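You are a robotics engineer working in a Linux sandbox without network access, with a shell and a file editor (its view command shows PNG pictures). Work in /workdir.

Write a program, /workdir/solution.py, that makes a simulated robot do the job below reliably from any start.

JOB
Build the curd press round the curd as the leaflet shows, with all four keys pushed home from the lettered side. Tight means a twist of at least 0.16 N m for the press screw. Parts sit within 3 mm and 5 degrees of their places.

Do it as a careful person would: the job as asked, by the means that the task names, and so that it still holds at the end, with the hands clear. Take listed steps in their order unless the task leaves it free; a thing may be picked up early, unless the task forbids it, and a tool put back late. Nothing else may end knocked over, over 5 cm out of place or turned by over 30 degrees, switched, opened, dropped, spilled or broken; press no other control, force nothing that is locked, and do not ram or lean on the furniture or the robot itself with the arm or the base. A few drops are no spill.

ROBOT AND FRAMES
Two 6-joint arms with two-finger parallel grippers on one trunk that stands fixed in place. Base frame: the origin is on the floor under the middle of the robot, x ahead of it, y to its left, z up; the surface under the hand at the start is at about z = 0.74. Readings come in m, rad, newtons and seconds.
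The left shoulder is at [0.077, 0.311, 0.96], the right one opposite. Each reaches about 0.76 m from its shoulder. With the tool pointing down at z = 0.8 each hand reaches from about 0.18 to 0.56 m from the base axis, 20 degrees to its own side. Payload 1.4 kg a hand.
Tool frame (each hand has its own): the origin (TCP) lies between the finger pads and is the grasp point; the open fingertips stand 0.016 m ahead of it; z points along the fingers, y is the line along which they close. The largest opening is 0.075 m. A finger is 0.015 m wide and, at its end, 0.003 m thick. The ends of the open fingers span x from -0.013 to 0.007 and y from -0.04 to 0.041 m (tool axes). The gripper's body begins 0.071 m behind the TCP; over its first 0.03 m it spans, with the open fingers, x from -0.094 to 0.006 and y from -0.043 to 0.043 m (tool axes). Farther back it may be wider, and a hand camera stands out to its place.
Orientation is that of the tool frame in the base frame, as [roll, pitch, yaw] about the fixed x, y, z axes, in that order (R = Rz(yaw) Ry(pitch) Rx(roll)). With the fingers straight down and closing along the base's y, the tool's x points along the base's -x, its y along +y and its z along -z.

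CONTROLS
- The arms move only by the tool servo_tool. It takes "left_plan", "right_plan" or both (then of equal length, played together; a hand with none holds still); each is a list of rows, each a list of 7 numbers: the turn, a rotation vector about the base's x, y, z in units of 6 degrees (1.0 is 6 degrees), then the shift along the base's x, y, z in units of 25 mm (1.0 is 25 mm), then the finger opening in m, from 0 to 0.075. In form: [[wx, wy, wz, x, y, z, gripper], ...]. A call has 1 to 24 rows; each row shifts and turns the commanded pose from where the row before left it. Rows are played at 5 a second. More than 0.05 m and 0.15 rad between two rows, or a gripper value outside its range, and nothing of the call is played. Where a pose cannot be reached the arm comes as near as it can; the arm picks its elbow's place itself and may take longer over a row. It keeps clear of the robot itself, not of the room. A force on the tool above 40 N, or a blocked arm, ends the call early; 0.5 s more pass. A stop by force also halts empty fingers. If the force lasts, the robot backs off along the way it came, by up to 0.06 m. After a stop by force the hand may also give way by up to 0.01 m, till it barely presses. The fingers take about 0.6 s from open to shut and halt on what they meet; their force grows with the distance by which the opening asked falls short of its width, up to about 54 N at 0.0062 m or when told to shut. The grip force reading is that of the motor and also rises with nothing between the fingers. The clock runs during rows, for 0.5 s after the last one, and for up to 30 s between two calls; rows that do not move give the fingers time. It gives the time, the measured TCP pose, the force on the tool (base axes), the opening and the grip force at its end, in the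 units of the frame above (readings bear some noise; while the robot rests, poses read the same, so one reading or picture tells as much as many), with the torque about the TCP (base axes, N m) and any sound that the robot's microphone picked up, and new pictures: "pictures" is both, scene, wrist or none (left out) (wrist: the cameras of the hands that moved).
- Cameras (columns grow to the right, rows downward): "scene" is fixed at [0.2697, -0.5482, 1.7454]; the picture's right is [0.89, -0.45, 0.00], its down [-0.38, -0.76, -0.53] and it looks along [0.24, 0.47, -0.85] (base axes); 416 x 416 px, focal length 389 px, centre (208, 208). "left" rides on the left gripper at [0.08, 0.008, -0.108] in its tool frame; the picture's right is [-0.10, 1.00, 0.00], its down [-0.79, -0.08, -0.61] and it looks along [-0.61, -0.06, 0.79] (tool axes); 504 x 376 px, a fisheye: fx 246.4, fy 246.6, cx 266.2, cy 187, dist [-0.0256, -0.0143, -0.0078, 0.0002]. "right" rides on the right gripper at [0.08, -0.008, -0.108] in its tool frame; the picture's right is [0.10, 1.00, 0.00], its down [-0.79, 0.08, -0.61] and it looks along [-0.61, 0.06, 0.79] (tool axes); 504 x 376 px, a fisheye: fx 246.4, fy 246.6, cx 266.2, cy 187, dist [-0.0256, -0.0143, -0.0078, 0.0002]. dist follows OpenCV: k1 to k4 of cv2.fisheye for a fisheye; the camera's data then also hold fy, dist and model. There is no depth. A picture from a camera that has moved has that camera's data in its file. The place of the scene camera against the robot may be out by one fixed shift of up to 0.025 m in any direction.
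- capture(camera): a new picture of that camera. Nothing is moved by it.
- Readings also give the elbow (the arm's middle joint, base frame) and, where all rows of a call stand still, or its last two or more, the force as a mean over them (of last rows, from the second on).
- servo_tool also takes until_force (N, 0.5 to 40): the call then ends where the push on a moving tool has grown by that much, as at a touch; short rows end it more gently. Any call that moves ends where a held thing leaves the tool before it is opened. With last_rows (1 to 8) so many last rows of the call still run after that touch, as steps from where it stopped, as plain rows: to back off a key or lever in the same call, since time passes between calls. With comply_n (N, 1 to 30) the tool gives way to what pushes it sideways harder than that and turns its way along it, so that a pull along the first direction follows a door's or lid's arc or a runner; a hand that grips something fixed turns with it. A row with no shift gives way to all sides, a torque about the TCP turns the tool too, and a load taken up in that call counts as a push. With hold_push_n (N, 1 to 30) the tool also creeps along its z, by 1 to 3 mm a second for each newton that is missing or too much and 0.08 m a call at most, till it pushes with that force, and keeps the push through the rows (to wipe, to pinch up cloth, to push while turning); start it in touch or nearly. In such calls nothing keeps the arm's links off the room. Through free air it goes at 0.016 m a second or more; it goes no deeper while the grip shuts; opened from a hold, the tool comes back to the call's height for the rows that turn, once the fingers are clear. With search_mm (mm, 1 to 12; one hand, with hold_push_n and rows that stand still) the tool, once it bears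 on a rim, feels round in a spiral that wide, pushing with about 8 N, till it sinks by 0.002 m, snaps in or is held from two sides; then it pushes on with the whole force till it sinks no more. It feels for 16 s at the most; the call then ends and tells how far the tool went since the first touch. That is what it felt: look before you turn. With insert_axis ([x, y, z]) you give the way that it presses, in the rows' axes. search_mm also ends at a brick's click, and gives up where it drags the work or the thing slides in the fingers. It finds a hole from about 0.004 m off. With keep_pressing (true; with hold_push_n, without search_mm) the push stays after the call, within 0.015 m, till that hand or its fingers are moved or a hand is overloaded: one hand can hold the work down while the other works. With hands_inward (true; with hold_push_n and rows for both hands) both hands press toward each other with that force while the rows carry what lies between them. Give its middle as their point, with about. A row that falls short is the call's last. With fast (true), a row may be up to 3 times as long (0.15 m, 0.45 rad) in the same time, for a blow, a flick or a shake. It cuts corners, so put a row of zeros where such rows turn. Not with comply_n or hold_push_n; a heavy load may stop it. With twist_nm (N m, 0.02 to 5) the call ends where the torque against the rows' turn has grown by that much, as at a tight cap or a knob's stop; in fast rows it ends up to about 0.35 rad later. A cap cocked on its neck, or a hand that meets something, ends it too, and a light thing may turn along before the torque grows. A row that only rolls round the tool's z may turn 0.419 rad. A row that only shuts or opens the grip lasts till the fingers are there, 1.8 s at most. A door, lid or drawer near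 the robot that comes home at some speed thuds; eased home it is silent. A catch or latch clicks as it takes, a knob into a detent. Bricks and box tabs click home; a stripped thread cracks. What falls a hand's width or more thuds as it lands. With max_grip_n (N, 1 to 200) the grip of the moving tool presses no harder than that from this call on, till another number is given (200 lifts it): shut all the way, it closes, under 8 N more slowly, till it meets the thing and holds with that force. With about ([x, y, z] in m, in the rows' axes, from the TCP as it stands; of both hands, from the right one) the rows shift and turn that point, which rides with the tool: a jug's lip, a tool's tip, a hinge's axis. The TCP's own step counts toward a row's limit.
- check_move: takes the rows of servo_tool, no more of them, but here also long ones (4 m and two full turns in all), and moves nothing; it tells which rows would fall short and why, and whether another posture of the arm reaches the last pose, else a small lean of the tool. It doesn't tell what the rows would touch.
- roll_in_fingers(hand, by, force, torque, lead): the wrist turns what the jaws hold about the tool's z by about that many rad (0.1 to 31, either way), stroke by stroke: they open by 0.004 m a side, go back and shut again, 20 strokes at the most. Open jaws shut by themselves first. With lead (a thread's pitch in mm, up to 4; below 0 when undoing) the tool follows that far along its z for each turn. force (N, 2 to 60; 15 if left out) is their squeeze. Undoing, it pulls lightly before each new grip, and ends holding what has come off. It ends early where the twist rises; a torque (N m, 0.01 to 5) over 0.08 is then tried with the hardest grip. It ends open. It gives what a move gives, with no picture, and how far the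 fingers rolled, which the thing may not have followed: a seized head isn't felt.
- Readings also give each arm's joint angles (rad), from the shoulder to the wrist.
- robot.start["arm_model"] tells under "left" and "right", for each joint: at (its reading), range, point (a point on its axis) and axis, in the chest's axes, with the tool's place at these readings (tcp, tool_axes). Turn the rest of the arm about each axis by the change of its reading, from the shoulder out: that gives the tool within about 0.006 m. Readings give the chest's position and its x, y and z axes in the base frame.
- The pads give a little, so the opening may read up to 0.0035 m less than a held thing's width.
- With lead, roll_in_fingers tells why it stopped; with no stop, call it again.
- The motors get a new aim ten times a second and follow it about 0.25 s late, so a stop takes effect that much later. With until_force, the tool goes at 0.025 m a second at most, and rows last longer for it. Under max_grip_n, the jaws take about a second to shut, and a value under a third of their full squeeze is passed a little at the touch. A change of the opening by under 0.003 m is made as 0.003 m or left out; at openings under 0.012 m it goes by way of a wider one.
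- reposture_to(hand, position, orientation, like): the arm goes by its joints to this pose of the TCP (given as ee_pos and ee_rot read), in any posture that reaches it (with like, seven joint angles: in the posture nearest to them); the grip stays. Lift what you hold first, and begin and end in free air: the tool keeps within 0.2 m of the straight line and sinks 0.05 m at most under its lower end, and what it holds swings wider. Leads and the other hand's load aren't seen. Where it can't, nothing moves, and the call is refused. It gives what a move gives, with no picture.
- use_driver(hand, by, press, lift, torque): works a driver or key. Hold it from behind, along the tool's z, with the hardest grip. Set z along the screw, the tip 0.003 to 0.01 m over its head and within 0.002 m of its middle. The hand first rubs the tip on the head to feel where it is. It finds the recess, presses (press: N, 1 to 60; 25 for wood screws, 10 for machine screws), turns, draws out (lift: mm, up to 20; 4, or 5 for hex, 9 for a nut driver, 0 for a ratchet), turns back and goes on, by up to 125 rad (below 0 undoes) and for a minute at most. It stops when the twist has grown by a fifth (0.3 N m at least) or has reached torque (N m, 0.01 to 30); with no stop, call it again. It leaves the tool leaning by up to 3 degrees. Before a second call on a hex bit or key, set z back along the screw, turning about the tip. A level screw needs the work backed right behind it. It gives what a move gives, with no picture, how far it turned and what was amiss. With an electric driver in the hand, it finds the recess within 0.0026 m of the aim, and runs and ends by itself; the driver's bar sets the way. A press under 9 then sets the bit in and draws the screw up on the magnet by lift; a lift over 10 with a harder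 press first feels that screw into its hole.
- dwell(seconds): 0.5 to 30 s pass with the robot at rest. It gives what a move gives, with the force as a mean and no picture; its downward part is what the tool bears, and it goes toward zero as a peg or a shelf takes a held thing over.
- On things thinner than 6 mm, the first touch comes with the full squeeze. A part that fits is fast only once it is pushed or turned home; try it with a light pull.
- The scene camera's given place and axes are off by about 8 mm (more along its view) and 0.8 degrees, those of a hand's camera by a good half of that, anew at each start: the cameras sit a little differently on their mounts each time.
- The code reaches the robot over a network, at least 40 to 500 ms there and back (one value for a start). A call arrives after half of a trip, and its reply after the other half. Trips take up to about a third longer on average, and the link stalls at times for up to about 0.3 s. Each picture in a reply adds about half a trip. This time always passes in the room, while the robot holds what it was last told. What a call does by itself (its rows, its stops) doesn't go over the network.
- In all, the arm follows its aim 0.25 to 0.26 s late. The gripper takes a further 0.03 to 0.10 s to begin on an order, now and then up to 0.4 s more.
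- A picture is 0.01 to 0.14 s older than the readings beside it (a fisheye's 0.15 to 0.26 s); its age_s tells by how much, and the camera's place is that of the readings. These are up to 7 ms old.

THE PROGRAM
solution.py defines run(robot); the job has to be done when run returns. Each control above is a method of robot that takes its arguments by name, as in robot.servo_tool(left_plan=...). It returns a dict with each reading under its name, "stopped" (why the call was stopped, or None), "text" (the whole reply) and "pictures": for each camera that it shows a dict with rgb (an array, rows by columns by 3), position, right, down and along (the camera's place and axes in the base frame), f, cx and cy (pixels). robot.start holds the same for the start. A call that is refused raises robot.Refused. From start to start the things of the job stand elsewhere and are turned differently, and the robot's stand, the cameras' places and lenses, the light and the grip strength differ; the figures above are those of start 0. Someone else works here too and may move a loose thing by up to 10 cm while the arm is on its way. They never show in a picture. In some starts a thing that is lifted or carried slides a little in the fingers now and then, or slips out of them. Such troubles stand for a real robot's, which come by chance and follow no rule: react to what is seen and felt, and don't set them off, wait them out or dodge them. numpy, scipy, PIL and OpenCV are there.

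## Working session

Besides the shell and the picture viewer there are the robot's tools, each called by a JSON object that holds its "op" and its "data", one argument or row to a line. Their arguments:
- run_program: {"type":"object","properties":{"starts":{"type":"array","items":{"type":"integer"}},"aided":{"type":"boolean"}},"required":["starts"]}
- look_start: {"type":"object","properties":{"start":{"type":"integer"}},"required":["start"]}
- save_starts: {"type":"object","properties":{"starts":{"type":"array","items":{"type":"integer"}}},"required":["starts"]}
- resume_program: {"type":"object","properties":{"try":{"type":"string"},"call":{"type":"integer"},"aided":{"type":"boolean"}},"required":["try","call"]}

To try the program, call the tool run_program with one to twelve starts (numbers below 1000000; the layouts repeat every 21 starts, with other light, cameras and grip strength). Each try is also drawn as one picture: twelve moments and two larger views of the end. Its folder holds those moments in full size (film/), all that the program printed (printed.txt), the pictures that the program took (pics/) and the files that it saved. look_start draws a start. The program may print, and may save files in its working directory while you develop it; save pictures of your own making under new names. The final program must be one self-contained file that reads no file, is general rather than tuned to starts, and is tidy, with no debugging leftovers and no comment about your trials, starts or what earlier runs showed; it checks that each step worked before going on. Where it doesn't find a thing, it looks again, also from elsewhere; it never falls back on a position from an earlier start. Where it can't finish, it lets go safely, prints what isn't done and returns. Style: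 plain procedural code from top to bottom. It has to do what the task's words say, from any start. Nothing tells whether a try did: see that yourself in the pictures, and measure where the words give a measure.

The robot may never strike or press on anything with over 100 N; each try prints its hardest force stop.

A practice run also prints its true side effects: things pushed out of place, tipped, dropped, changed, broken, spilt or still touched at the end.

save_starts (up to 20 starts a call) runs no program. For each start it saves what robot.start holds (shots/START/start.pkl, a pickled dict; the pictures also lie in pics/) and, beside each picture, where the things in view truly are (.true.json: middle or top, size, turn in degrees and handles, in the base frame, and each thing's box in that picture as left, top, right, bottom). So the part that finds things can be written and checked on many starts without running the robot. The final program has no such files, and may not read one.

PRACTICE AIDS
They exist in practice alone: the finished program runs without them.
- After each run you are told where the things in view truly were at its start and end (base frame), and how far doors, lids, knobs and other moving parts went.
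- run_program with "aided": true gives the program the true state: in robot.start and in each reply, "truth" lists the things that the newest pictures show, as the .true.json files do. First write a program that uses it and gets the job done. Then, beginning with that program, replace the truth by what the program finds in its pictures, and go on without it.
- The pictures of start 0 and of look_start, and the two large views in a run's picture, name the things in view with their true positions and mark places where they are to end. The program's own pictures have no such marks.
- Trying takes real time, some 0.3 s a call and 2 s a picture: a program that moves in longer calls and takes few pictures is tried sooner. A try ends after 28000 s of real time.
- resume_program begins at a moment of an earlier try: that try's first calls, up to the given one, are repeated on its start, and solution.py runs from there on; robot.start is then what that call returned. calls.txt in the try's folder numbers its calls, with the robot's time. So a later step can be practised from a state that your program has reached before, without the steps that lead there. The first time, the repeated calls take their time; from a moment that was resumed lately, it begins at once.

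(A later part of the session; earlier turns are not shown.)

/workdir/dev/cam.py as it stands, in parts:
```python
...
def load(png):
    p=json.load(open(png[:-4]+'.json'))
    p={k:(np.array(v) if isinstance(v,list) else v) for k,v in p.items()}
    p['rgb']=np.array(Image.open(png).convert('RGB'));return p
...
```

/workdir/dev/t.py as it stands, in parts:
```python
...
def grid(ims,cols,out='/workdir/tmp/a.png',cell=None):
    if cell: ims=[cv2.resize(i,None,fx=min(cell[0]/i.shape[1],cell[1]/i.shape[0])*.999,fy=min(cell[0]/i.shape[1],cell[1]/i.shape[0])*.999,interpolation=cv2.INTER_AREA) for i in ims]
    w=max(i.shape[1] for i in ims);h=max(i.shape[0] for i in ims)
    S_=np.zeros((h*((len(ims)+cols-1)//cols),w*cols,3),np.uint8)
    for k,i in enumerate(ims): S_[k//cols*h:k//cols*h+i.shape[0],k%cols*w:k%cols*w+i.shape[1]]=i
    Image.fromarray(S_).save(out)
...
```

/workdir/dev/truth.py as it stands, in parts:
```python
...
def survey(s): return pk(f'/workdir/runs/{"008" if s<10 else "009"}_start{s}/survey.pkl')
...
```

```bash
cd /workdir; cat src/g_find.py src/h_room.py
```

```text
# ---------------------------------------------------------------- finding things

# Each colour in log(red / green), log(green / blue) and log brightness: its mean, its scatter, and how the first two go with the third.
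COLOURS = {
    "pale": ((0.15, 0.32, 5.11), (0.045, 0.07, 0.28), (-0.22, -0.35)),
    "oak": ((0.32, 0.56, 4.69), (0.065, 0.11, 0.45), (-0.26, -0.24)),
    "walnut": ((0.45, 0.45, 4.13), (0.11, 0.12, 0.5), (-0.14, -0.09)),
    "white": ((0.05, 0.12, 5.25), (0.04, 0.05, 0.26), (-0.1, -0.26)),
    "red": ((0.82, 0.29, 4.31), (0.16, 0.11, 0.4), (-0.22, -0.18)),
    "blue": ((-0.2, -0.16, 4.62), (0.14, 0.11, 0.4), (-0.06, 0.05)),
    "brass": ((0.3, 1.1, 4.52), (0.09, 0.22, 0.4), (-0.29, -0.42)),
    "black": ((0.09, 0.13, 3.9), (0.07, 0.09, 0.45), (0.0, -0.05)),
    "green": ((-0.21, 0.18, 5.02), (0.07, 0.06, 0.4), (0.15, -0.15))}
PASSES_FOR = {"pale": {"oak": 0.4, "white": 0.8}, "oak": {"pale": 0.5, "walnut": 0.4}, "walnut": {"oak": 0.25, "red": 0.2}, "white": {"pale": 0.1}}


def likeness(rgb, colour):
    """How much pixels look like a colour, from 0 to 1."""
    logs = np.log(np.asarray(rgb, np.float32) + 12)
    a, b, bright = logs[..., 0] - logs[..., 1], logs[..., 1] - logs[..., 2], logs.mean(-1)
    odds = {}
    for name, (mean, scatter, slope) in COLOURS.items():
        c = bright - mean[2]
        square = ((a - mean[0] - slope[0] * c) / scatter[0]) ** 2 + ((b - mean[1] - slope[1] * c) / scatter[1]) ** 2 + (c / scatter[2]) ** 2
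        odds[name] = (1 + square / 12) ** -7.5 / float(np.prod(scatter)) ** 0.5
    return sum(odds[name] * share for name, share in {colour: 1.0, **PASSES_FOR.get(colour, {})}.items()) / sum(odds.values())


def colour_match(view, thing, T):
    """How well the colour of a thing shows on its visible faces."""
    skin = thing.form.skin[::max(1, len(thing.form.skin) // 400)]
    if thing in job.trays:
        rim = thing.kind.form.points[thing.kind.form.points[:, 2] > -0.1 * MM]
        inner, outer = (pixels(view, carry(inv(view.pose) @ T, rim * scale)) for scale in (0.95, 1.09))
        both = is_clear(view, inner) & is_clear(view, outer)
        return float(np.mean(likeness(sample(view.rgb, inner), "pale") * likeness(sample(view.rgb, outer), "green") * both) / max(both.mean(), 0.1))
    skin = skin[skin[:, 2] > 46 * MM] if thing.form is SCREW else skin
    for form, place in [(thing.form, T)] + in_the_way(thing, view):
        skin = skin[~hidden_by(form.boxes, carry(inv(place), view.pose[:3, 3]), carry(inv(place) @ T, skin), 0)]
    uv = pixels(view, carry(inv(view.pose) @ T, skin))
    uv = uv[is_clear(view, uv)]
    return float(likeness(sample(view.rgb, uv), thing.kind.colour).mean()) if len(uv) else 0.0


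def silhouette(form, R, level):
    """Points round the outline, seen from above, of what reaches up to level, from the shape's middle; and their outward directions."""
    area = np.zeros((1000, 1000), np.uint8)
    boxes = (corners_of(form.boxes) - middle_of(form)) @ R.T
    for corners in boxes[boxes[..., 2].max(1) - boxes[..., 2].min() >= level * MM]:
        cv2.fillConvexPoly(area, cv2.convexHull(np.round(corners[:, :2] * 2000 + 500).astype(np.int32)), 1)
    ring = max(cv2.findContours(area, cv2.RETR_EXTERNAL, cv2.CHAIN_APPROX_NONE)[0], key=len)[:, 0]
    along = np.roll(ring, -3, 0) - np.roll(ring, 3, 0)
    some = np.linspace(0, len(ring), 36, endpoint=False).astype(int) + len(ring) // 72
    return (ring[some] - 500) / 2000, np.arctan2(along[some, 0], -along[some, 1])


def accounted_for(view):
    """Where a picture shows the room beyond the table, or parts that are already known."""
    covered = np.zeros_like(view.clear)
    green = cv2.morphologyEx((likeness(view.rgb, "green") > 0.7).astype(np.uint8), cv2.MORPH_OPEN, np.ones((5, 5)))
    patches = [p for p in cv2.findContours(green, cv2.RETR_EXTERNAL, cv2.CHAIN_APPROX_SIMPLE)[0] if cv2.contourArea(p) > 2500]
    if patches:
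        table = cv2.fillConvexPoly(covered.copy(), cv2.convexHull(np.vstack(patches)), 1)
        covered = 1 - cv2.dilate(table, np.ones((25, 25)))
    for thing in known_things():
        if thing not in job.trays:
            for box in thing.form.boxes:
                points = carry(inv(view.pose) @ pose_of(thing), np.stack(np.meshgrid(*np.linspace(*box, 3).T), -1).reshape(-1, 3))
                if points[:, 2].min() > 0:
                    cv2.fillConvexPoly(covered, cv2.convexHull(np.round(pixels(view, points)).astype(np.int32)), 1)
    return covered


def top_view(view, plane, cell, colour):
    """For a grid of points on a level: how much an edge shows there in each of twelve directions, and how much a colour."""
    uv = pixels(view, carry(inv(view.pose), plane))
    clear = (cv2.erode(is_clear(view, uv).astype(np.uint8), np.ones((3, 3))) > 0) & (sample(view.taken, uv) == 0)
    rgb = sample(cv2.GaussianBlur(view.rgb, (0, 0), max(0.5, 0.3 * cell / MM)), uv).astype(np.float32)
    channels = cv2.transform(rgb, MIX)
    channels /= cv2.GaussianBlur(channels[..., 0], (0, 0), 2.0)[..., None] + 40
    du, dv = (cv2.Scharr(channels, -1, *order, scale=1 / 32) for order in ((1, 0), (0, 1)))
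    cosine, sine = (du * du - dv * dv).sum(-1), (2 * du * dv).sum(-1)
    strength = np.hypot(cosine, sine) + (0.6 * EDGE_FLOOR) ** 2
    edges = [np.maximum(cosine * float(np.cos(2 * a)) + sine * float(np.sin(2 * a)), 0) / strength for a in np.arange(12) * np.pi / 12]
    return [np.where(clear, cv2.blur(edge ** 3, (3, 3)), 0.2) for edge in edges], np.where(clear, likeness(rgb, colour), 0.3)


def guesses(view, kind, R, levels, period, region, count):
    """The places within region where a top view of the picture looks most like a kind of part lying as R."""
    size = norm(kind.form.high - kind.form.low)
    cell = float(np.clip(size / 60, 1.5 * MM, 5 * MM))
    rim = int(size / 2 / cell) + 4
    xs, ys = (np.arange(a - rim * cell, b + rim * cell, cell) for a, b in zip(*region))
    yaws = np.arange(0, period, np.clip(4 * cell / size / DEG, 3, 10)) * DEG
    merit = np.zeros((len(yaws), (len(ys) - 2 * rim) // 2, (len(xs) - 2 * rim) // 2), np.float32)

    def at(image, offset):
        j, i = rim + np.round(offset).astype(int)
        return image[i::2, j::2][:merit.shape[1], :merit.shape[2]]

    for level in levels:
        plane = np.stack(np.broadcast_arrays(xs[None], ys[:, None], (TABLE + TRAY) / 2 + level * MM), -1)
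        edges, colour = top_view(view, plane, cell, kind.colour)
        points, outward = silhouette(kind.form, R, level)
        for total, yaw in zip(merit, yaws):
            for point, a in zip(points @ rz(yaw)[:2, :2].T / cell, outward + yaw):
                step = 2 * np.array([np.cos(a), np.sin(a)])
                total += at(edges[round(a / np.pi * 12) % 12], point) + 0.6 * at(colour, point - step) - 0.4 * at(colour, point + step)
    found = []
    for _ in range(count):
        k, i, j = np.unravel_index(merit.argmax(), merit.shape)
        point = plane[rim + 2 * i, rim + 2 * j]
        sight = point - view.pose[:3, 3]
        point = point + sight / sight[2] * (ground(point[None])[0] - (TABLE + TRAY) / 2) * (size < 0.28)
        found.append((merit[k, i, j] / len(levels), frame(point, rz(yaws[k]) @ R) @ frame(-middle_of(kind.form))))
        merit[np.abs(wrap(yaws - yaws[k], period * DEG)) < 20 * DEG, max(0, i - 2):i + 3, max(0, j - 2):j + 3] = 0
    return found


def ground(points):
    """The height of the table or tray under points."""
    height = np.full(len(points), TABLE)
    for tray in job.trays:
        if tray.local is not None:
            height[(np.abs(carry(inv(tray.local), points))[:, :2] <= tray.form.high[:2]).all(1)] = TRAY
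    return height


def settled(thing, T):
    """The pose in which a thing comes to rest from T, and how closely that is known."""
    form = thing.form
    if thing in job.trays or form is BASE:
        return frame([*T[:2, 3], TABLE + 45 * MM if form is BASE else TRAY], rz(yaw_of(T))), (0.2, 0.5)
    body = np.vstack([form.points, form.skin])
    centre = -8 * MM * Y if "key" in thing.name else 44 * MM * Z if form is SCREW else middle_of(form)
    for _ in range(3):
        points = carry(T, body)
        need = ground(points) - points[:, 2]
        arms = (points - carry(T, centre))[need > need.max() - 20 * MM]
        need = need[need > need.max() - 20 * MM]
        some = slice(None, None, max(1, len(need) // 250))
        tilt_x, tilt_y, rise = linprog([0, 0, 1], -np.column_stack([arms[:, 1], -arms[:, 0], np.ones(len(arms))])[some], -need[some],
                                       bounds=[(-0.12, 0.12)] * 2 + [(None, None)]).x
        T = shifted(pivot(carry(T, centre), [tilt_x, tilt_y, 0]) @ T, rise * Z)
        if np.hypot(tilt_x, tilt_y) < 0.01:
            break
    heights = ground(np.vstack([carry(T, body) + 3 * MM * way for way in (X, -X, Y, -Y)]))
    return T, (5, 2.5) if np.ptp(heights) > 0 or form is SCREW else (1.5, 0.7) if "key" in thing.name else (0.4, 0.5)


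def lay(thing, T, yaw_doubt=4, place_doubt=5):
    """Believe that a thing lies at rest about at T."""
    T, (tilt_doubt, height_doubt) = settled(thing, T)
    M = lever(T[:3, 3] - carry(T, middle_of(thing.form)))
    attach(thing, None, T, M @ spread([tilt_doubt, tilt_doubt, yaw_doubt], [place_doubt, place_doubt, height_doubt]) @ M.T)


def overlaps(thing, T):
    """Whether a thing at T would share its room with another part."""
    points = carry(T, thing.form.skin[::max(1, len(thing.form.skin) // 200)])
    return any(inside(carry(inv(pose_of(other)), points), other.form.boxes).mean() > 0.12
               for other in known_things() if other is not thing and other not in job.trays)


def evidence(view, thing, found):
    """How well a fit bears out that the thing is there, from 0 to 1, and how much that counts."""
    whole = SimpleNamespace(**{**vars(view), "clear": np.ones_like(view.clear)})
    points, tangents, weights = outline(whole, thing.form, found.pose)
    if found.length < 25:
        return 0.0, 0.0
    share = found.length / max(found.length, weights @ drawn(view, found.pose, points, tangents)[2])
    sharpness = min(1.0, 0.3 / norm(found.pose[:3, 3] - view.pose[:3, 3]))
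    return found.score * min(1.0, 0.4 + colour_match(view, thing, found.pose)) - 0.003 * found.strain, (share * sharpness) ** 2


def verdict(marks):
    score, weight = np.array(marks).T
    return (score @ weight + 0.03) / (weight.sum() + 0.15)


def confirm(thing, views):
    """Whether the views show a thing about where it is believed to be; if so its pose is learnt, else forgotten."""
    thing.mark = verdict([evidence(view, thing, sighting(view, thing)) for view in views])
    if thing.mark < 0.33:
        thing.local = None
        return False
    for view in views:
        observe(view, thing)
    return True


def find(thing, views, region, rests=None, count=6):
    """Search the views for a thing within region; if it is there, learn its pose."""
    options, thing.local = [], None
    for view in views:
        view.pose = pose_of(view.camera)
        view.taken = accounted_for(view)
        for rest in rests or thing.kind.rests:
            options += [(merit, T, view) for merit, T in guesses(view, thing.kind, *rest, region, count)]
    best, tried = (0.0, None), []
    for _, T, view in sorted(options, key=lambda o: -o[0]):
        if len(tried) >= 2 * count or any(norm(gap(T, U)[3:]) < 4 * MM and norm(gap(T, U)[:3]) < 6 * DEG for U in tried):
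            continue
        lay(thing, T)
        if overlaps(thing, thing.local):
            continue
        tried.append(T)
        found = sighting(view, thing)
        marks = [evidence(view, thing, found)]
        if marks[0][0] < max(0.3, best[0] - 0.1):
            continue
        lay(thing, found.pose, 1.5, 1.5)
        marks += [evidence(other, thing, sighting(other, thing)) for other in views if other is not view]
        if verdict(marks) > best[0] and not overlaps(thing, thing.local):
            best = verdict(marks), thing.local
    thing.local, thing.mark = None, best[0]
    if best[0] < 0.37:
        return False
    lay(thing, best[1], 2, 2)
    for view in views:
        observe(view, thing)
    return True


def observe(view, thing):
    """Learn from a picture where a thing is, if it shows about where it is believed to be."""
    found = sighting(view, thing)
    if found.score < 0.45 or found.length < 30 or found.strain > 40:
        return False
    learn(*found.lesson)
    return True


def keep_view(arm):
    """The arm's newest picture, with its camera's pose as an unknown of its own, so that it stays of use."""
    view, here = arm.view, pose_of(arm.camera)
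    view.camera = add_node(None, here, np.zeros((6, 6)))
    copy = np.eye(len(job.covariance))
    copy[view.camera.slot] = sensitivity(arm.camera, here[:3, 3])
    job.covariance = copy @ job.covariance @ copy.T
    return view


def add_thing(name):
    job.things.append(add_node(None, None, np.zeros((6, 6)), name=name, kind=KINDS[name], form=KINDS[name].form, seat=None))
    return job.things[-1]


def find_tray(arm, tray, views):
    """Find a tray by its outline and its racked parts together, and then each of these parts in its rack."""
    racks = [(name, frame(np.array(place) * MM, R)) for name, place, R in RACKS[arm.name]]
    tray.form = laden(tray.kind.form, [(KINDS[name].form, T) for name, T in racks])
    found = find(tray, views[:1], side_region(arm, 0.3, 0.62, 0.15, 0.5))
    for view in views * found:
        get_bearings(view)
        observe(view, tray)
    tray.form = tray.kind.form
    if found:
        parts = [add_thing(name) for name, _ in racks]
        for part, (_, T) in zip(parts, racks):
            attach(part, tray, T, spread([0.6, 0.6, 0.8], [1.2, 1.2, 0.4]))
        for part in parts:
            confirm(part, views)
    return found


def side_region(arm, near=0.24, far=0.68, inner=0.0, outer=0.6):
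    return (near, min(inner * arm.side, outer * arm.side)), (far, max(inner * arm.side, outer * arm.side))


def keyhole_signs(view, base):
    """For each keyhole that a picture could show, on either side: a vote for the base's lettered side being its -y, and its weight."""
    view.pose, T, votes = pose_of(view.camera), pose_of(base), []
    eye = carry(inv(T), view.pose[:3, 3])
    for end, side in itertools.product(BOTH, BOTH):
        hole = np.array([100 * end, 65 * side, -18.7]) * MM
        patch = hole + np.array([[[x + dx, 0, dz] for dx in (-2, 0, 2) for dz in (-2, 0, 2)] for x in (0, -11, 11)]) * MM
        uv = pixels(view, carry(inv(view.pose) @ T, patch))
        size = 9 * MM * side * unit(eye - hole)[1] / norm(eye - hole) * view.focal[0]
        hidden = any(hidden_by(form.boxes, carry(inv(U), view.pose[:3, 3]), carry(inv(U) @ T, hole[None]), 4 * MM)[0] for form, U in in_the_way(base, view))
        if size > 2.5 and is_clear(view, uv).all() and not hidden:
            light = sample(view.rgb, uv).mean((1, 2)) + 3
            votes.append((-side * np.clip((0.85 - light[0] / light[1:].min()) / 0.15, -1, 1), size - 2))
    return votes


# ---------------------------------------------------------------- room to move

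def solid(*blocks):
    return SimpleNamespace(boxes=np.array(blocks), low=np.min(blocks, (0, 1)), high=np.max(blocks, (0, 1)))


TRUNK = solid(block(280, 860, 800, 865, x=28), block(70, 70, 860, 1500, x=-30))
BEYOND_REACH = solid(block(400, 2000, 740, 1000, x=900))
LINK = solid(block(300, 80, -40, 75, x=125))


def gripper_solid(opening):
    reach = opening / MM / 2
    return solid(*[block(8 - back, thick, top, bottom, x=(8 + back) / 2, y=s * (reach + thick / 2)) for s in BOTH
                   for back, thick, top, bottom in ((-16, 4, 2, 16), (-30, 7, -14, 2), (-50, 15, -35, -14), (-78, 24, -60, -35))],
                 block(106, 100, -101, -60, x=-41), block(76, 76, -275, -101, x=-44), block(115, 40, -150, -100, x=48))


def gripper_balls(opening):
    """Balls, as x, y, z and radius in the tool's frame, that cover the gripper."""
    balls = [(x, s * (opening / MM / 2 + r), z, r) for s in BOTH
             for z, back, r in ((14.5, -8, 1.5), (8, -13, 2), (0, -20, 2.6), (-10, -28, 3.2), (-22, -38, 5), (-36, -54, 8), (-50, -70, 11.5))
             for x in np.linspace(back + r, 9 - r, 4)]
    balls += [(x, y, -76, 20) for x in (-78, -53, -28, -3) for y in (-34, 0, 34)]
    balls += [(-44, 0, -110, 48), (-44, 0, -160, 48), (87, 0, -117, 28), (55, 0, -128, 18), (25, 0, -135, 18)]
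    return np.array(balls) * MM


def posture(arm, T):
    """The joint readings at which the tool truly is at T."""
    return joints_for(arm.side, inv(pose_of(arm.parent)) @ T) - true_joints(arm, 0)


def tool_at(arm, q):
    return pose_of(arm.parent) @ chain(arm.side, true_joints(arm, q))[2]


def arm_solids(arm, q, opening):
    axes, points, T = chain(arm.side, true_joints(arm, q))
    shoulder = pose_of(arm.parent)
    links = [(unit(b - a), a) for a, b in zip(points[1:3], points[2:4])]
    return [(gripper_solid(opening), shoulder @ T)] + [
        (LINK, shoulder @ frame(start, np.column_stack([way, axes[1], np.cross(way, axes[1])]))) for way, start in links]


def other_arm(arm):
    return job.arms[arm is job.arms[0]]


def obstacles(arm, but=(), with_other=True):
    """The shapes and poses of all that an arm has to keep clear of."""
    other = other_arm(arm)
    things = [(t.form, pose_of(t)) for t in job.things if t.local is not None and t is not arm.held and t not in but]
    return things + [(TRUNK, np.eye(4)), (BEYOND_REACH, np.eye(4))] + arm_solids(other, other.q, other.width) * with_other


def box_distance(points, low, high):
    beyond = np.maximum(low.astype(np.float32) - points, points - high.astype(np.float32))
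    outside = np.maximum(beyond, 0)
    return np.sqrt(np.einsum("ij,ij->i", outside, outside)) + np.minimum(np.maximum(np.maximum(beyond[:, 0], beyond[:, 1]), beyond[:, 2]), 0)


def clearance(centres, radii, solids, far=30 * MM):
    """For each set of balls, the least distance to the table and the solids, up to far."""
    flat = centres.reshape(-1, 3).astype(np.float32)
    radii = np.broadcast_to(radii, centres.shape[:-1]).ravel().astype(np.float32)
    room = np.minimum(flat[:, 2] - TABLE - radii, far)
    for form, T in solids:
        corners = carry(T, corners_of([np.array([form.low, form.high])])[0])
        near = np.arange(len(flat))
        for axis in (2, 1, 0):
            near = near[np.abs(flat[near, axis] - corners[:, axis].mean()) < np.ptp(corners[:, axis]) / 2 + radii[near] + far]
        local = carry(inv(T), flat[near]).astype(np.float32)
        for box in form.boxes if len(near) else ():
            room[near] = np.minimum(room[near], box_distance(local, *box) - radii[near])
    return room.reshape(centres.shape[:-1]).min(-1, initial=far)


def arm_room(arm, q, opening, solids, load=()):
    """The clearance of an arm at each of the postures q; load are points that ride with the tool."""
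    _, points, T = chain(arm.side, true_joints(arm, q))
    balls = np.vstack([gripper_balls(opening), np.pad(np.reshape(load, (-1, 3)), ((0, 0), (0, 1)))])
    links = [points[..., 2, :] + share * (points[..., 3, :] - points[..., 2, :]) for share in (0, 0.25, 0.5, 0.75, 1)]
    centres = np.concatenate([carry(T, balls[:, :3]), np.stack(links, -2)], -2)
    return clearance(carry(pose_of(arm.parent), centres), np.r_[balls[:, 3], [55 * MM] * 5], solids)


def load_of(arm):
    if arm.held is None:
        return ()
    return carry(arm.held.local, arm.held.form.points[::max(1, len(arm.held.form.points) // 150)])


def route(arm, goal, opening):
    """Postures that lead clear of everything to the posture goal; the way is raised at the shoulder as far as needed."""
    solids, load = obstacles(arm), load_of(arm)
    rooms = arm_room(arm, np.array([arm.q, goal]), opening, solids, load)
    ends = tool_at(arm, np.array([arm.q, goal]))[:, :3, 3]
    raisings = [np.array([0, -up, fold, 0, 0, 0]) for up, fold in
                ((0, 0), (0.1, 0), (0.2, 0), (0.35, 0), (0.5, 0), (0.7, 0), (0.3, 0.25), (0.6, 0.5), (0, -0.2), (0.15, -0.35))]
    best = -1.0, None
    for first, last in sorted(itertools.product(raisings, raisings), key=lambda pair: norm(pair[0]) ** 2 + norm(pair[1]) ** 2):
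        stops = [arm.q, arm.q + first, goal + last, goal]
        path = np.vstack([np.linspace(a, b, 2 + int(np.abs(b - a) @ [25, 25, 20, 10, 10, 8])) for a, b in zip(stops, stops[1:])])
        if leeway(path).min() < min(0.03, leeway(arm.q), leeway(goal)) - 1e-6:
            continue
        away = norm(tool_at(arm, path)[:, None, :3, 3] - ends)
        need = np.minimum(20 * MM, (rooms - 1 * MM + 0.15 * away).min(1))
        spare = (arm_room(arm, path, opening, solids, load) - need).min()
        if spare > best[0]:
            best = spare, path
        if spare >= 0:
            break
    if best[0] < -8 * MM:
        raise Trouble(f"the {arm.name} arm finds no free way")
    return best[1]
```

```bash
cd /workdir; cat src/i_grasp.py dev/study.py dev/x2.py dev/t.py dev/truth.py dev/det.py
```

```text
# ---------------------------------------------------------------- choosing a grasp

PAD_POINT = 10 * MM


def pinches(points, axes, width, leans=range(-48, 49, 6), skews=(0,), top=1000, cost=0.0):
    """Tool poses in a part's frame that close along the axes at the points (x, y, z in mm, and a cost), at many leans.

    A skewed tool comes at the part askew, and the part rights itself between the closing fingers.
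    """
    axis, point, flip, lean, skew = map(np.array, zip(*itertools.product(axes, points, BOTH, leans, skews)))
    closing, down = axis * flip[:, None], np.where(np.abs(axis[:, 2:]) > 0.9, Y, -Z)
    R = np.stack([np.cross(closing, down), closing, down], -1) @ ry(lean * DEG)
    tool, gripped = (frame(point[:, :3] * MM, axes) @ frame(-PAD_POINT * Z) for axes in (R @ rx(skew * DEG), R))
    bite = top - (carry(tool, [[0, s * width * MM / 2, 16 * MM] for s in BOTH])[..., 2] / MM).max(1)
    cost = cost + point[:, 3] + np.abs(skew) / 15 + np.maximum(8 - bite, 0) / 8
    return tuple(column[bite > 3] for column in (tool, gripped, np.full(len(R), width * MM), cost))


def grasp_table(*groups):
    tool, gripped, width, cost = map(np.concatenate, zip(*groups))
    return SimpleNamespace(tool=tool, gripped=gripped, width=width, cost=cost)


def some_of(table, rows):
    return SimpleNamespace(**{name: column[rows] for name, column in vars(table).items()})


ALL_ROUND = rz(np.arange(12) * np.pi / 12) @ Y
SKEWS = range(-24, 25, 6)
STEEP = range(-78, 79, 6)
KEY_GRASPS = grasp_table(pinches([(0, y, z, abs(y + 11) / 20 + (z - 2) / 10) for y in (-11, -15, -19) for z in (2, 4, 6)], [X], 16, STEEP))
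GRASPS = {
    "base": grasp_table(pinches([(x, 0, -4, abs(x) / 15) for x in (0, -12, 12)], [Y], 60.4, skews=(0, -8, 8))),
    "plate": grasp_table(pinches([(x, 0, z, abs(x) / 40) for x in (0, -15, 15, -30, 30) for z in (9, 10.5, 12)], [Y], 57, skews=SKEWS, top=11)),
    "curd": grasp_table(pinches([(x, 0, z, abs(x) / 12 + (z - 20) / 20) for x in (0, -8, 8) for z in (20, 28)], [Y], 54, skews=SKEWS, top=40)),
    "side board": grasp_table(pinches([(x, 0, z, abs(x) / 50 + abs(z - 68) / 30) for x in (0, -25, 25) for z in (64, 68, 70, 72)], [Y], 14, skews=SKEWS, top=74)),
    "end board": grasp_table(pinches([(0, y, z, abs(y) / 25 + abs(z - 56) / 30) for y in (0, -12, 12) for z in (52, 56, 58, 60)], [X], 10, skews=SKEWS, top=62)),
    "follower": grasp_table(pinches([(0, 0, 22, 0), (0, 0, 26, 0.3)], ALL_ROUND, 32)),
    "pad": grasp_table(pinches([(0, 0, z, (z - 15) / 6) for z in (15, 17, 19)], ALL_ROUND, 18, STEEP)),
    "upright": grasp_table(pinches([(0, 0, z, abs(z - 100) / 100) for z in (70, 85, 100, 115, 125)], [Y], 26, range(-90, 91, 3))),
    "long key": KEY_GRASPS,
    "short key": KEY_GRASPS,
    "beam": grasp_table(pinches([(x, 0, z, abs(x) / 50 + (z - 11) / 40) for x in (0, -20, 20, -40, 40) for z in (11, 15, 19)], [Y], 40, skews=SKEWS, top=22)),
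    "screw": grasp_table(pinches([(0, 0, 57, 0)], [Y], 13), pinches([(0, 0, 55, 0)], [X], 55.5, STEEP, cost=0.2))}


def opening_for(width):
    return min(width + 9 * MM, 0.075)


def rate_poses(arm, T, width, solids, rated):
    """Lower the marks in rated by how cramped the arm is with the tool at T; minus infinity where it cannot be there."""
    live = np.isfinite(rated)
    marks = np.full(rated.shape, -np.inf)
    for size in np.unique(width):
        some = live & (width == size)
        q = posture(arm, T[some])
        free = leeway(q)
        room = np.full(len(q), -1.0)
        room[free > 0.03] = arm_room(arm, q[free > 0.03], opening_for(size), solids)
        marks[some] = np.where(room > -1 * MM, -np.maximum(5 * np.maximum(0.2 - free, 0), np.maximum(1 - room / (5 * MM), 0) ** 2), -np.inf)
    return np.minimum(rated, marks)


def ways_out(T):
    """Three directions in which the hand may leave a pose: backward, slanting and upward."""
    return np.array([unit(-T[..., :3, 2] * (1 - share) + Z * share) for share in (0, 0.5, 1)])


def rate_visit(arm, T, width, solids, rated):
    """Rate tool poses that the open hand has to get to or leave, for each of its ways out."""
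    rated = rate_poses(arm, T, width, solids, rated)
    marks = np.array([rated - 0.02 * i for i in range(3)])
    for (i, way), distance in itertools.product(enumerate(ways_out(T)), (15 * MM, 45 * MM)):
        marks[i] = rate_poses(arm, shifted(T, way * distance), width, solids, marks[i])
    return marks


def rate_pick(arm, table, T, solids, way=Z):
    """Marks for taking a thing that lies at T with each grasp, and drawing it out along way."""
    tools = T @ table.tool
    marks = rate_poses(arm, shifted(tools, 25 * MM * way), table.width, [], np.where(tools[..., 2, 2] < -0.3, 0.0, -np.inf))
    return rate_visit(arm, tools, table.width, solids, marks) - table.cost / 2 - 0.3 * (1 + tools[..., 2, 2])


def rate_place(arm, table, T, solids, way=-Z, depth=5 * MM):
    """Marks for bringing a thing to T along way with each grasp, and leaving it there."""
    tools = T @ table.gripped
    marks = np.zeros(tools.shape[:-2])
    for back in (depth + 15 * MM, depth / 2):
        marks = rate_poses(arm, shifted(tools, -way * back), table.width, solids, marks)
    return rate_visit(arm, tools, table.width, solids, marks) - table.cost / 2 - 0.3 * (1 + tools[..., 2, 2])


def seat_on(on, place, R, way=-Z, depth=5, lead=(0, 0), final=True):
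    """A place for a part on another (None: the room), in mm: how it is turned, and the way and depth that it goes in."""
    return SimpleNamespace(on=on, local=frame(np.array(place) * MM, R), way=way, depth=depth * MM, lead=np.array(lead) * MM, final=final)


def seat_pose(seat):
    return pose_of(seat.on) @ seat.local


def seat_way(seat):
    return pose_of(seat.on)[:3, :3] @ seat.way


def rate_seat(arm, table, seat, solids):
    return rate_place(arm, table, seat_pose(seat), solids, seat_way(seat), seat.depth)


def free_spots(thing, solids):
    """Poses in which a thing could be put down on the level, clear of everything else."""
    form, spots = thing.form, []
    rng = np.random.default_rng(0)
    for R, _, _ in thing.kind.rests:
        corners = corners_of(form.boxes).reshape(-1, 3) @ R.T
        if form is not SCREW or R is not FLAT:
            places = rng.uniform([0.34, -0.45, 0], [0.56, 0.45, 0], (600, 3)) - corners[:, 2].min() * Z
            spots.append(frame(places, rz(rng.uniform(0, 2 * np.pi, 600)) @ R))
    spots = np.concatenate(spots)
    points = carry(spots, form.points[::max(1, len(form.points) // 60)])
    heights = np.array([ground((points + 6 * MM * way).reshape(-1, 3)).reshape(points.shape[:2]) for way in (X, -X, Y, -Y)])
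    level = (np.ptp(heights, axis=(0, 2)) == 0) & (points[..., 0].min(1) > 0.3)
    lifts = heights[0, :, :1] * Z
    clear = clearance(points + lifts[:, None] + 14 * MM * Z, 0, solids) > 12 * MM
    return shifted(spots, lifts)[level & clear][:120]


def plan_move(thing, seats):
    """The best arm and grasp to take a thing to one of the seats, or else to a free spot from which that can be done."""
    table, solids = GRASPS[thing.name], obstacles(job.arms[0], [thing], with_other=False)
    out = -seat_way(thing.seat) if thing.seat else Z
    picks = [rate_pick(arm, table, pose_of(thing), solids, out).max(0) for arm in job.arms]
    places = [np.array([rate_seat(arm, table, seat, solids).max(0) for seat in seats]) for arm in job.arms]
    options = []
    for arm, pick, place in zip(job.arms, picks, places):
        k, row = np.unravel_index((pick + place).argmax(), place.shape)
        options.append((pick[row] + place[k, row], arm, row, seats[k]))
    if max(option[0] for option in options) < -1.3:
        spots = free_spots(thing, solids)
        onward = np.full(len(spots), -np.inf)
        for arm, place in zip(job.arms, places):
            rows = best_rows(place.max(0))
            onward = np.maximum(onward, (rate_pick(arm, some_of(table, rows), spots[:, None], solids).max(0) + place.max(0)[rows]).max(1, initial=-np.inf))
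        for arm, pick in zip(job.arms, picks):
            rows = best_rows(pick)
            marks = rate_place(arm, some_of(table, rows), spots[:, None], solids).max(0) + pick[rows] + np.maximum(onward, -6)[:, None] - 0.5
            if marks.size:
                k, i = np.unravel_index(marks.argmax(), marks.shape)
                options.append((marks[k, i], arm, rows[i], seat_on(None, spots[k, :3, 3] / MM, spots[k, :3, :3], final=False)))
    mark, arm, row, seat = max(options, key=lambda option: option[0])
    if not np.isfinite(mark):
        raise Trouble(f"no hand can take the {thing.name}")
    return SimpleNamespace(mark=mark, arm=arm, grasp=some_of(table, [row]), seat=seat)


def best_rows(marks, count=30):
    """The best few grasps, and a spread of the others that are possible."""
    order = np.argsort(-marks)[:np.isfinite(marks).sum()]
    return np.unique(np.r_[order[:count // 2], order[:len(order) // 2 + 1:max(1, len(order) // count)]])
exec(open('/workdir/dev/det.py').read().split('def detect_all')[0])
def world(s):
    S=survey(s);fresh(S[0]);job.trays=[];by={}
    for n,T,tilt in truth_poses(S):
        t=add_thing(NAME[n]);t.local=T;t.tilt=tilt;by.setdefault(t.name,[]).append(t)
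        if 'tray' in t.name: job.trays.append(t)
    for t in job.things:
        if t.name in('curd','plate','follower','beam') and t.tilt>2: t.local=settled(t,t.local)[0]
        if 'key' in t.name: t.local=frame(carry(t.local,middle_of(t.form)),job.trays[1].local[:3,:3]@rz(-np.pi/2))@frame(-middle_of(t.form))
    return by
H2=[rz(0),rz(np.pi)];H4=[rz(k*np.pi/2) for k in range(4)];K4=[ry(k*np.pi/2) for k in range(4)]
def steps(by):
    o=lambda n:sorted(by[n],key=lambda t:t.local[0,3]) if n in by else []
    L=[(by['plate'][0],[((0,0,-3),R) for R in H2],-Z,3),(by['curd'][0],[((0,0,8),R) for R in H2],-Z,5)]
    L+=[(o('side board')[0],[((0,-37.4,-12),H2[0])],-Z,12),(o('side board')[1],[((0,37.4,-12),H2[1])],-Z,12)]
    L+=[(t,[((50*s,0,0),R) for R in H2],-Z,62) for t,s in zip(o('end board'),(1,-1))]
    L+=[(by['follower'][0],[((0,0,48),R) for R in H2],-Z,14)]
    L+=[(t,[((0,0,71),rz(a)) for a in np.arange(0,6.28,np.pi/2)],-Z,8) for t in o('pad')]
    L+=[(t,[((100*s,0,-32),R) for R in H2],-Z,32) for t,s in zip(o('upright'),(1,-1))]
    for t,s in zip(o('long key'),(1,-1)):
        L+=[(t,[((100*s,-65-30,-18.7),R) for R in K4],Y,58),(t,[((100*s,-65,-18.7),R) for R in K4],Y,15)]
    L+=[(by['beam'][0],[((0,0,100.5),R) for R in H2],-Z,46)]
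    L+=[(t,[((100*s,-20,127.5),R) for R in K4],Y,31) for t,s in zip(o('short key'),(1,-1))]
    return L
def trial(s,x,y,yaw,only=None,verbose=False):
    by=world(s);base=by['base'][0];out=[]
    for dy in sorted(np.arange(-.1,.1,.005),key=abs):
        B=frame([x,y+dy,.785],rz(yaw*DEG))
        if clearance(carry(B,BASE.points[::5])[None]+.005*Z,0,[(t.form,t.local) for t in job.things if t is not base],.03)[0]>.0049 and clearance(carry(B,BASE.points[::5])[None]+.02*Z,0,[(t.form,shifted(t.local,.015*Z)) for t in job.things if t is not base],.03)[0]>.015: break
    base.local=B;out.append(f'y{B[1,3]:.3f}')
    for t,places,way,depth in steps(by):
        seats=[seat_on(base,p,R,way,depth) for p,R in places]
        msg=t.name[:2]
        for _ in range(3*(only is None or t.name in only)):
            try: P=plan_move(t,seats)
            except Trouble: msg+='X';break
            msg+=f'{P.arm.name[0].upper()}{abs(P.mark):.1f}'
            if verbose:
                T0=t.local@P.grasp.tool[0];T1=seat_pose(P.seat)@P.grasp.gripped[0]
                print(t.name,round(P.mark,2),'pt',np.round(carry(P.grasp.gripped[0],PAD_POINT*Z)/MM),'lean',round(np.arccos(-T0[2,2])/DEG),round(np.arccos(-T1[2,2])/DEG),'camlow',T0[2,0]<0,T1[2,0]<0,T1[:3,3],posture(P.arm,T1).round(2))
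            t.local=seat_pose(P.seat)
            if P.seat.final: break
        else: msg+='!'
        if only is None or t.name in only: out.append(msg)
        if msg[-1] in 'X!': t.local=seat_pose(seats[0])
        t.seat=seats[0]
    return out
def why(arm,T,opening,but=()):
    q=posture(arm,T)
    if leeway(q)<0: return f'IK{leeway(q):.2f} {q.round(1)}'
    _,points,U=chain(arm.side,true_joints(arm,q));balls=gripper_balls(opening)
    links=[points[2]+s*(points[3]-points[2]) for s in (0,.25,.5,.75,1)]
    C=carry(pose_of(arm.parent),np.vstack([carry(U,balls[:,:3]),links]));r=np.r_[balls[:,3],[.055]*5]
    names=['table']+[t.name for t in job.things if t.local is not None and t not in but]+['trunk','far']
    R=np.array([clearance(C[:,None],r[:,None],[])]+[clearance(C[:,None],r[:,None],[o]) for o in obstacles(arm,but,False)])
    k,i=np.unravel_index(R.argmin(),R.shape)
    return f'lw{leeway(q):.2f} {R.min()/MM:.1f} {names[k]} {(balls[i]/MM).round() if i<len(balls) else "link"}'
exec(open('/workdir/dev/study.py').read())
x,y,yaw=map(float,sys.argv[1:4])
for s in map(int,sys.argv[4:]):
    t0=time.time();print(s,' '.join(trial(s,x,y,yaw,only=os.environ.get("ONLY") and os.environ["ONLY"].split(","),verbose=len(sys.argv)==5)),round(time.time()-t0),flush=True)
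import os;os.environ["OPENBLAS_NUM_THREADS"]="1"
import glob,pickle,json,sys,os,time
from PIL import Image
for _f in sorted(glob.glob('/workdir/src/*.py')): exec(compile(open(_f).read(),_f,'exec'))
np.set_printoptions(precision=3,suppress=True,linewidth=200)
def pk(f): return pickle.load(open(f,'rb'))
def overlay(view,items,s=2,crop=None,others=True):
    im=cv2.resize(view.rgb,None,fx=s,fy=s,interpolation=cv2.INTER_CUBIC)
    cols=[(0,255,255),(255,0,255),(255,255,0),(0,255,0),(255,0,0),(80,80,255)]
    for k,(form,T) in enumerate(items):
        p,t,w=outline(view,form,T,[it for j,it in enumerate(items) if j!=k] if others else ())
        for u,v in (pixels(view,carry(inv(view.pose)@T,p))+.5)*s:
            if 0<=int(v)<im.shape[0] and 0<=int(u)<im.shape[1]:
                im[int(v):int(v)+(2 if s>3 else 1),int(u):int(u)+(2 if s>3 else 1)]=cols[k%6]
    if crop is not None: im=im[max(0,int(crop[1]*s)):int(crop[3]*s),max(0,int(crop[0]*s)):int(crop[2]*s)]
    return im
def around(view,form,T,pad=12):
    c=np.array(list(itertools.product(*zip(form.low,form.high))))
    uv=pixels(view,carry(inv(view.pose)@T,np.vstack([c,form.points])));return [*(uv.min(0)-pad),*(uv.max(0)+pad)]
def grid(ims,cols,out='/workdir/tmp/a.png',cell=None):
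    if cell: ims=[cv2.resize(i,None,fx=min(cell[0]/i.shape[1],cell[1]/i.shape[0])*.999,fy=min(cell[0]/i.shape[1],cell[1]/i.shape[0])*.999,interpolation=cv2.INTER_AREA) for i in ims]
    w=max(i.shape[1] for i in ims);h=max(i.shape[0] for i in ims)
    S_=np.zeros((h*((len(ims)+cols-1)//cols),w*cols,3),np.uint8)
    for k,i in enumerate(ims): S_[k//cols*h:k//cols*h+i.shape[0],k%cols*w:k%cols*w+i.shape[1]]=i
    Image.fromarray(S_).save(out)
def face(view,T,o,a,b,w,h,s=.2):
    U,V=np.meshgrid(np.arange(int(w/s))+.5,np.arange(int(h/s))+.5)
    P=(np.array(o)+U[...,None]*s*np.array(a)+V[...,None]*s*np.array(b))*MM
    return cv2.remap(view.rgb,pixels(view,carry(inv(view.pose)@T,P)).astype(np.float32),None,cv2.INTER_CUBIC)
def read_pose(r,h): return frame(r[h+'_ee_pos'],Rotation.from_euler('xyz',r[h+'_ee_rot']).as_matrix())
def measure(make,par,sig,obs,blurs=(1.5,1.2,1,.8,.7,.7),K=None):
    """obs: list of [view,T,others]; refines par (dict) and poses"""
    names=list(sig);par={k:x+.0137*(i+1) for i,(k,x) in enumerate(par.items())};p0=dict(par);K=firmness(3,10) if K is None else K
    for blur in blurs:
        F=make(**par);D=[]
        for n in names:
            G=make(**{**par,n:par[n]+.004})
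            if G.points.shape!=F.points.shape: G=make(**{**par,n:par[n]-.004});D.append(-(G.points-F.points)/.004)
            else: D.append((G.points-F.points)/.004)
        from scipy.spatial import cKDTree
        tree=cKDTree(F.points)
        H=np.diag([sig[n]**-2. for n in names]);g=-H@np.array([par[n]-p0[n] for n in names]);back=[]
        for o in obs:
            v,T,oth=o
            P,Tn,W=outline(v,F,T,oth);dd,I=tree.query(P);uv,nn,l=drawn(v,T,P,Tn)
            off,m=edge_peaks(v,uv,nn,int(np.ceil(2.5*blur)));sh=m*np.exp(-off**2/2/blur**2);sh/=sh.sum(1,keepdims=True)+.15
            w=W*np.minimum(l,4)/8/.25
            J=jacobian(v,T,P,nn);A=np.column_stack([(J[:,3:]*(d[I]@T[:3,:3].T)).sum(1) for d in D])
            ws=w*sh.sum(1);wr=w*(sh*off).sum(1)
            Hjj=K+J.T@(J*ws[:,None]);Hja=J.T@(A*ws[:,None]);gj=J.T@wr
            S1=np.linalg.solve(Hjj,Hja);s2=np.linalg.solve(Hjj,gj)
            H=H+A.T@(A*ws[:,None])-Hja.T@S1;g=g+A.T@wr-Hja.T@s2;back.append((S1,s2))
        d=np.linalg.solve(H,g)
        for n,x in zip(names,d): par[n]+=x
        for o,(S1,s2) in zip(obs,back): o[1]=nudged(o[1],s2-S1@d)
    sd=np.sqrt(np.diag(np.linalg.inv(H)))
    print({n:(round(float(par[n]),2),round(float(x),2)) for n,x in zip(names,sd)})
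    return par
if os.path.exists('/workdir/tmp/a.png'): os.remove('/workdir/tmp/a.png')
exec(open('/workdir/dev/t.py').read())
FORMS={'press base':BASE,'drain plate':PLATE,'curd block':CURD,'grooved board':SIDE_BOARD,'end board':END_BOARD,'press follower':FOLLOWER,'thrust pad':PAD,'press upright':UPRIGHT,'long key':LONG_KEY,'short key':SHORT_KEY,'press beam':BEAM,'press screw':SCREW}
def survey(s): return pk(f'/workdir/runs/{"008" if s<10 else "009"}_start{s}/survey.pkl')
def truth_list(S):
    out={}
    for r in S:
        for t in r.get('truth') or []: out[(t['name'],tuple(np.round(t['centre'],2)))]=t
    return list(out.values())
def truth_poses(S):
    L=truth_list(S);out=[]
    ky=[t['yaw'] for t in L if t['name']=='long key'][0]+90
    for t in L:
        n=t['name'];F=FORMS[n];a=t['yaw']*DEG;R=rz(a);mid=(F.low+F.high)/2
        if n=='press base': mid=np.array([0,0,-.0225])
        if n=='end board': R=rz(a+np.pi/2)
        if n in('long key','short key'): R=rz(a)
        if n=='press upright': R=rz(ky*DEG)@rx(np.pi/2)@rz(np.pi/2)
        if n=='thrust pad' and t['tilt']>45: R=rz(a)@rx(np.pi/2)
        if n=='press screw' and t['tilt']>45: continue
        out.append((n,frame(np.array(t['centre'])-R@mid,R),t['tilt']))
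    d={n:T for n,T,_ in out}
    g=min([T for n,T,_ in out if n=='grooved board'],key=lambda T:T[0,3]);k=max([T for n,T,_ in out if n=='long key'],key=lambda T:T[1,3])
    Rl=g[:3,:3]@rz(np.pi/2);Rr=rz(ky*DEG);kc=carry(k,[0,.033,0])
    out.append(('left',frame(np.r_[(g[:3,3]-Rl@[.056,.064,0])[:2],.75],Rl),0));out.append(('right',frame(np.r_[(kc-Rr@[-.072,.114,0])[:2],.75],Rr),0))
    return out
FORMS.update(TRAYS)
def fresh(first):
    job.covariance=np.zeros((0,0));job.nodes=[];job.things=[];job.arms=[add_arm(h) for h in HANDS];take_readings(first)
    for a in job.arms: a.q_seen=a.q
exec(open('/workdir/dev/truth.py').read())
NAME={'press base':'base','drain plate':'plate','curd block':'curd','grooved board':'side board','end board':'end board','press follower':'follower','thrust pad':'pad','press upright':'upright','long key':'long key','short key':'short key','press beam':'beam','press screw':'screw','left':'left tray','right':'right tray'}
def detect_all(s,log=True):
    S=survey(s);fresh(S[0]);t0=time.time()
    job.trays=[add_thing(h+' tray') for h in HANDS];V={h:[] for h in HANDS}
    base=add_thing('base')
    for a,ks in zip(job.arms,((3,1,5),(6,1,2))):
        for k in ks:
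            take_readings(S[k])
            if k==ks[0]: find_camera(a,S[k]['pictures'][a.name])
            take_view(a,S[k]['pictures'][a.name]);V[a.name].append(keep_view(a))
    find(base,[V['left'][0],V['right'][0]],((.33,-.2),(.66,.2)),count=3)
    for a,tray in zip(job.arms,job.trays):
        v=V[a.name];get_bearings(v[1]);observe(v[1],base)
        find_tray(a,tray,[v[1],v[0],v[2]])
    for h,names in (('left',['curd','plate','follower','pad']),('right',['beam','screw'])):
        y=sorted([.03*SIDE[h],.6*SIDE[h]])
        for n in names: find(add_thing(n),V[h],((.24,y[0]),(.68,y[1])))
    TP=truth_poses(S);msg=[]
    for t in job.things:
        c=[carry(T,middle_of(t.form)) for n,T,_ in TP if NAME[n]==t.name]
        e=min(norm(np.array(c)-carry(pose_of(t),middle_of(t.form))))/MM if c and t.local is not None else -1
        msg.append(f"{t.name[:2]} {t.mark*100:.0f}"+('X' if t.local is None else '' if 0<=e<25 else '?' if e<0 else f'!{e:.0f}'))
    print(s,round(time.time()-t0),'|'.join(msg),flush=True)
    for h in HANDS:
        for v in V[h]: v.pose=pose_of(v.camera)
    return V
if __name__=='__main__':
    for s in map(int,sys.argv[1:]):
        V=detect_all(s)
        pickle.dump([(t.name,t.local if t.local is None else pose_of(t)) for t in job.things],open(f'tmp/layout{s}.pkl','wb'))
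        grid([overlay(v,[(t.form,pose_of(t)) for t in job.things if t.local is not None],2)[:560] for h in HANDS for v in V[h]],2,out=f'tmp/det{s}.png')
```

View /workdir/start0/pics/000_scene.png

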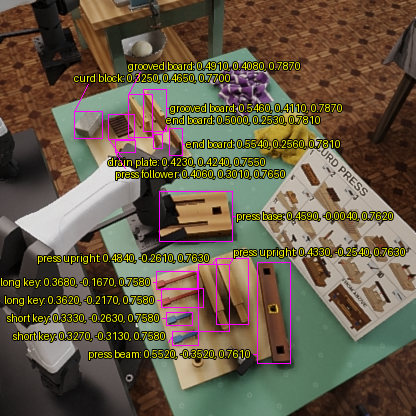

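```bash
cd /workdir; cat dev/exp2.py; ls runs/008_start0 runs/008_start0/pics | head -50; ls pics tmp | head -60; cat runs/007_start0/calls.txt | head -20; python3 - <<'E'
import pickle
S=pickle.load(open('runs/008_start0/survey.pkl','rb'))
print(S[0].keys()); print(S[1]['text']); print(S[1]['truth'][0])
E
```

```text
import os,pickle
def run(robot):
    last=robot.start;out=[dict(last)]
    sh={h:frame([.06,.3*SIDE[h],.96]) for h in HANDS}
    def rd(r,h): return frame(r[h+'_ee_pos'],Rotation.from_euler('xyz',r[h+'_ee_rot']).as_matrix())
    P=[(.36,.33,.99,0,5,0),(.50,.35,.98,5,25,0),(.60,.44,.94,15,42,-85),(.56,.14,.95,-20,38,80),(.44,.10,.98,-30,20,0),(.30,.16,.97,-30,0,-30)]
    order={'left':[0,5,4,3,1,2,1],'right':[0,1,2,1,3,4,5]}
    order={'left':[0,5,4,3,1,2,0],'right':[0,1,2,0,3,4,5]}
    for k in range(7):
        D={}
        for h in HANDS:
            s=SIDE[h];x,y,z,yaw,lean,roll=P[order[h][k]]
            q1=joints_for(s,inv(sh[h])@frame([x,y*s,z],aim(yaw*s,lean,roll*s)));q0=joints_for(s,inv(sh[h])@rd(last,h))
            assert leeway(q1)>0,(h,k,q1)
            D[h]=(q0,q1)
        n=4
        while True:
            u=np.linspace(0,1,n+1);u=.5*u+.5*(1-np.cos(np.pi*u))/2
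            R={}
            for h,(a,b) in D.items():
                T=chain(SIDE[h],a+u[:,None]*(b-a))[2];R[h]=gap(T[:-1],T[1:])
            if all(norm(r[:,:3]).max()<.148 and norm(r[:,3:]).max()<.045 for r in R.values()): break
            n+=1
        R={h:[[float(x) for x in np.r_[r[:3]/6/DEG,r[3:]/.025,.075]] for r in np.vstack([v,np.zeros((1,6))])] for h,v in R.items()}
        for i in range(0,n+1,24):
            last=robot.servo_tool(left_plan=R['left'][i:i+24],right_plan=R['right'][i:i+24],**({'pictures':'wrist'} if i+24>n else {}))
            if last['stopped']: print(k,last['stopped'])
        out.append(last)
    pickle.dump(out,open('survey.pkl','wb'))
runs/008_start0:
calls.txt
film
film.png
pics
printed.txt
solution.py
survey.pkl

runs/008_start0/pics:
000_left.json
000_left.png
000_right.json
000_right.png
000_scene.json
000_scene.png
001_left.json
001_left.png
001_right.json
001_right.png
002_left.json
002_left.png
002_right.json
002_right.png
004_left.json
004_left.png
004_right.json
004_right.png
005_left.json
005_left.png
005_right.json
005_right.png
007_left.json
007_left.png
007_right.json
007_right.png
008_left.json
008_left.png
008_right.json
008_right.png
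010_left.json
010_left.png
010_right.json
010_right.png
pics:

tmp:
b.png
c.png
colours.pkl
det0.png
det1.png
det10.png
det11.png
det12.png
det13.png
det14.png
det15.png
det16.png
det17.png
det18.png
det19.png
det2.png
det3.png
det4.png
det5.png
det6.png
det7.png
det8.png
det9.png
layout0.pkl
layout1.pkl
layout10.pkl
layout11.pkl
layout12.pkl
layout13.pkl
layout14.pkl
layout15.pkl
layout16.pkl
layout17.pkl
layout18.pkl
layout19.pkl
layout2.pkl
layout3.pkl
layout4.pkl
layout5.pkl
layout6.pkl
layout7.pkl
layout8.pkl
layout9.pkl
o0.txt
o1.txt
o2.txt
obs_beam.pkl
obs_curd.pkl
obs_eb.pkl
obs_fol.pkl
obs_gb.pkl
obs_key.pkl
obs_pad.pkl
obs_plate.pkl
obs_skey.pkl
obs_upr.pkl
prof
1 1.9 s servo_tool
2 4.4 s servo_tool
3 8.4 s servo_tool
4 12.4 s servo_tool
5 13.7 s servo_tool
6 16.4 s servo_tool
7 17.6 s servo_tool
8 21.4 s servo_tool
9 22.7 s servo_tool
10 28.5 s servo_tool
11 29.8 s servo_tool
12 33.1 s servo_tool
13 34.3 s servo_tool
14 38.6 s servo_tool
15 41.0 s servo_tool
16 41.4 s check_move
17 41.8 s check_move
18 42.1 s check_move
19 42.5 s check_move
20 42.9 s check_move
dict_keys(['stopped', 'text', 'time', 'left_ee_pos', 'left_ee_rot', 'left_contact_force', 'left_ft_torque', 'left_gripper_width', 'left_gripper_force', 'left_joint angles', 'left_elbow', 'right_ee_pos', 'right_ee_rot', 'right_contact_force', 'right_ft_torque', 'right_gripper_width', 'right_gripper_force', 'right_joint angles', 'right_elbow', 'chest position', 'chest axes', 'truth', 'pictures', 'arm_model'])
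time: 2.1
left_ee_pos: [0.3575, 0.3307, 0.9912]
left_ee_rot: [3.136, 0.08, -3.138]
left_contact_force: [-1.5, 0.8, -0.5]
left_ft_torque: [0.07, 0.03, -0.02]
left_gripper_width: 0.0751
left_gripper_force: 0.0
left_joint angles: [-0.091, 0.197, 0.0, 1.553, 1.311, 1.569, -0.087]
left_elbow: [0.131, 0.3061, 1.219]
right_ee_pos: [0.3575, -0.331, 0.988]
right_ee_rot: [-3.138, 0.077, 3.136]
right_contact_force: [0.6, -0.2, -1.9]
right_ft_torque: [-0.02, 0.03, -0.01]
right_gripper_width: 0.0751
right_gripper_force: 0.0
right_joint angles: [-0.093, 0.201, 0.0, 1.562, 1.304, 1.569, -0.087]
right_elbow: [0.132, -0.307, 1.2189]
left joints allow a turn about the tool's z of: [2.094, -2.269]
right joints allow a turn about the tool's z of: [2.269, -2.094]
chest position: [0.0001, -0.0, 0.9601]
chest axes: [[1.0, -0.0001, 0.0], [0.0001, 1.0, 0.0], [0.0, 0.0, 1.0]]
{'name': 'press base', 'centre': [0.459, -0.004, 0.762], 'size': [0.27, 0.13, 0.045], 'yaw': -20.0, 'tilt': 0, 'foot_top_z': [0.74, 0.785]}
```

```bash
cd /workdir; cat > dev/x5.py <<'E'
exec(open('/workdir/dev/truth.py').read())
S=survey(2)
ims=[cv2.resize(np.asarray(S[k]['pictures'][h]['rgb']),None,fx=2,fy=2,interpolation=cv2.INTER_CUBIC)[:520] for k,h in ((1,'left'),(1,'right'),(6,'left'),(3,'right'))]
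grid(ims,2)
print(S[1]['pictures']['left']['position'],S[1]['pictures']['left']['right'],S[1]['pictures']['left'].keys(),S[1]['left_ee_pos'],S[1]['left_ee_rot'])
E
python3 dev/x5.py
```

```text
[0.272 0.335 1.092] [0.1   0.995 0.013] dict_keys(['position', 'right', 'down', 'along', 'f', 'cx', 'cy', 'fy', 'dist', 'model', 'age_s', 'rgb']) [0.3613, 0.3284, 0.9918] [3.138, 0.093, 3.14]
```

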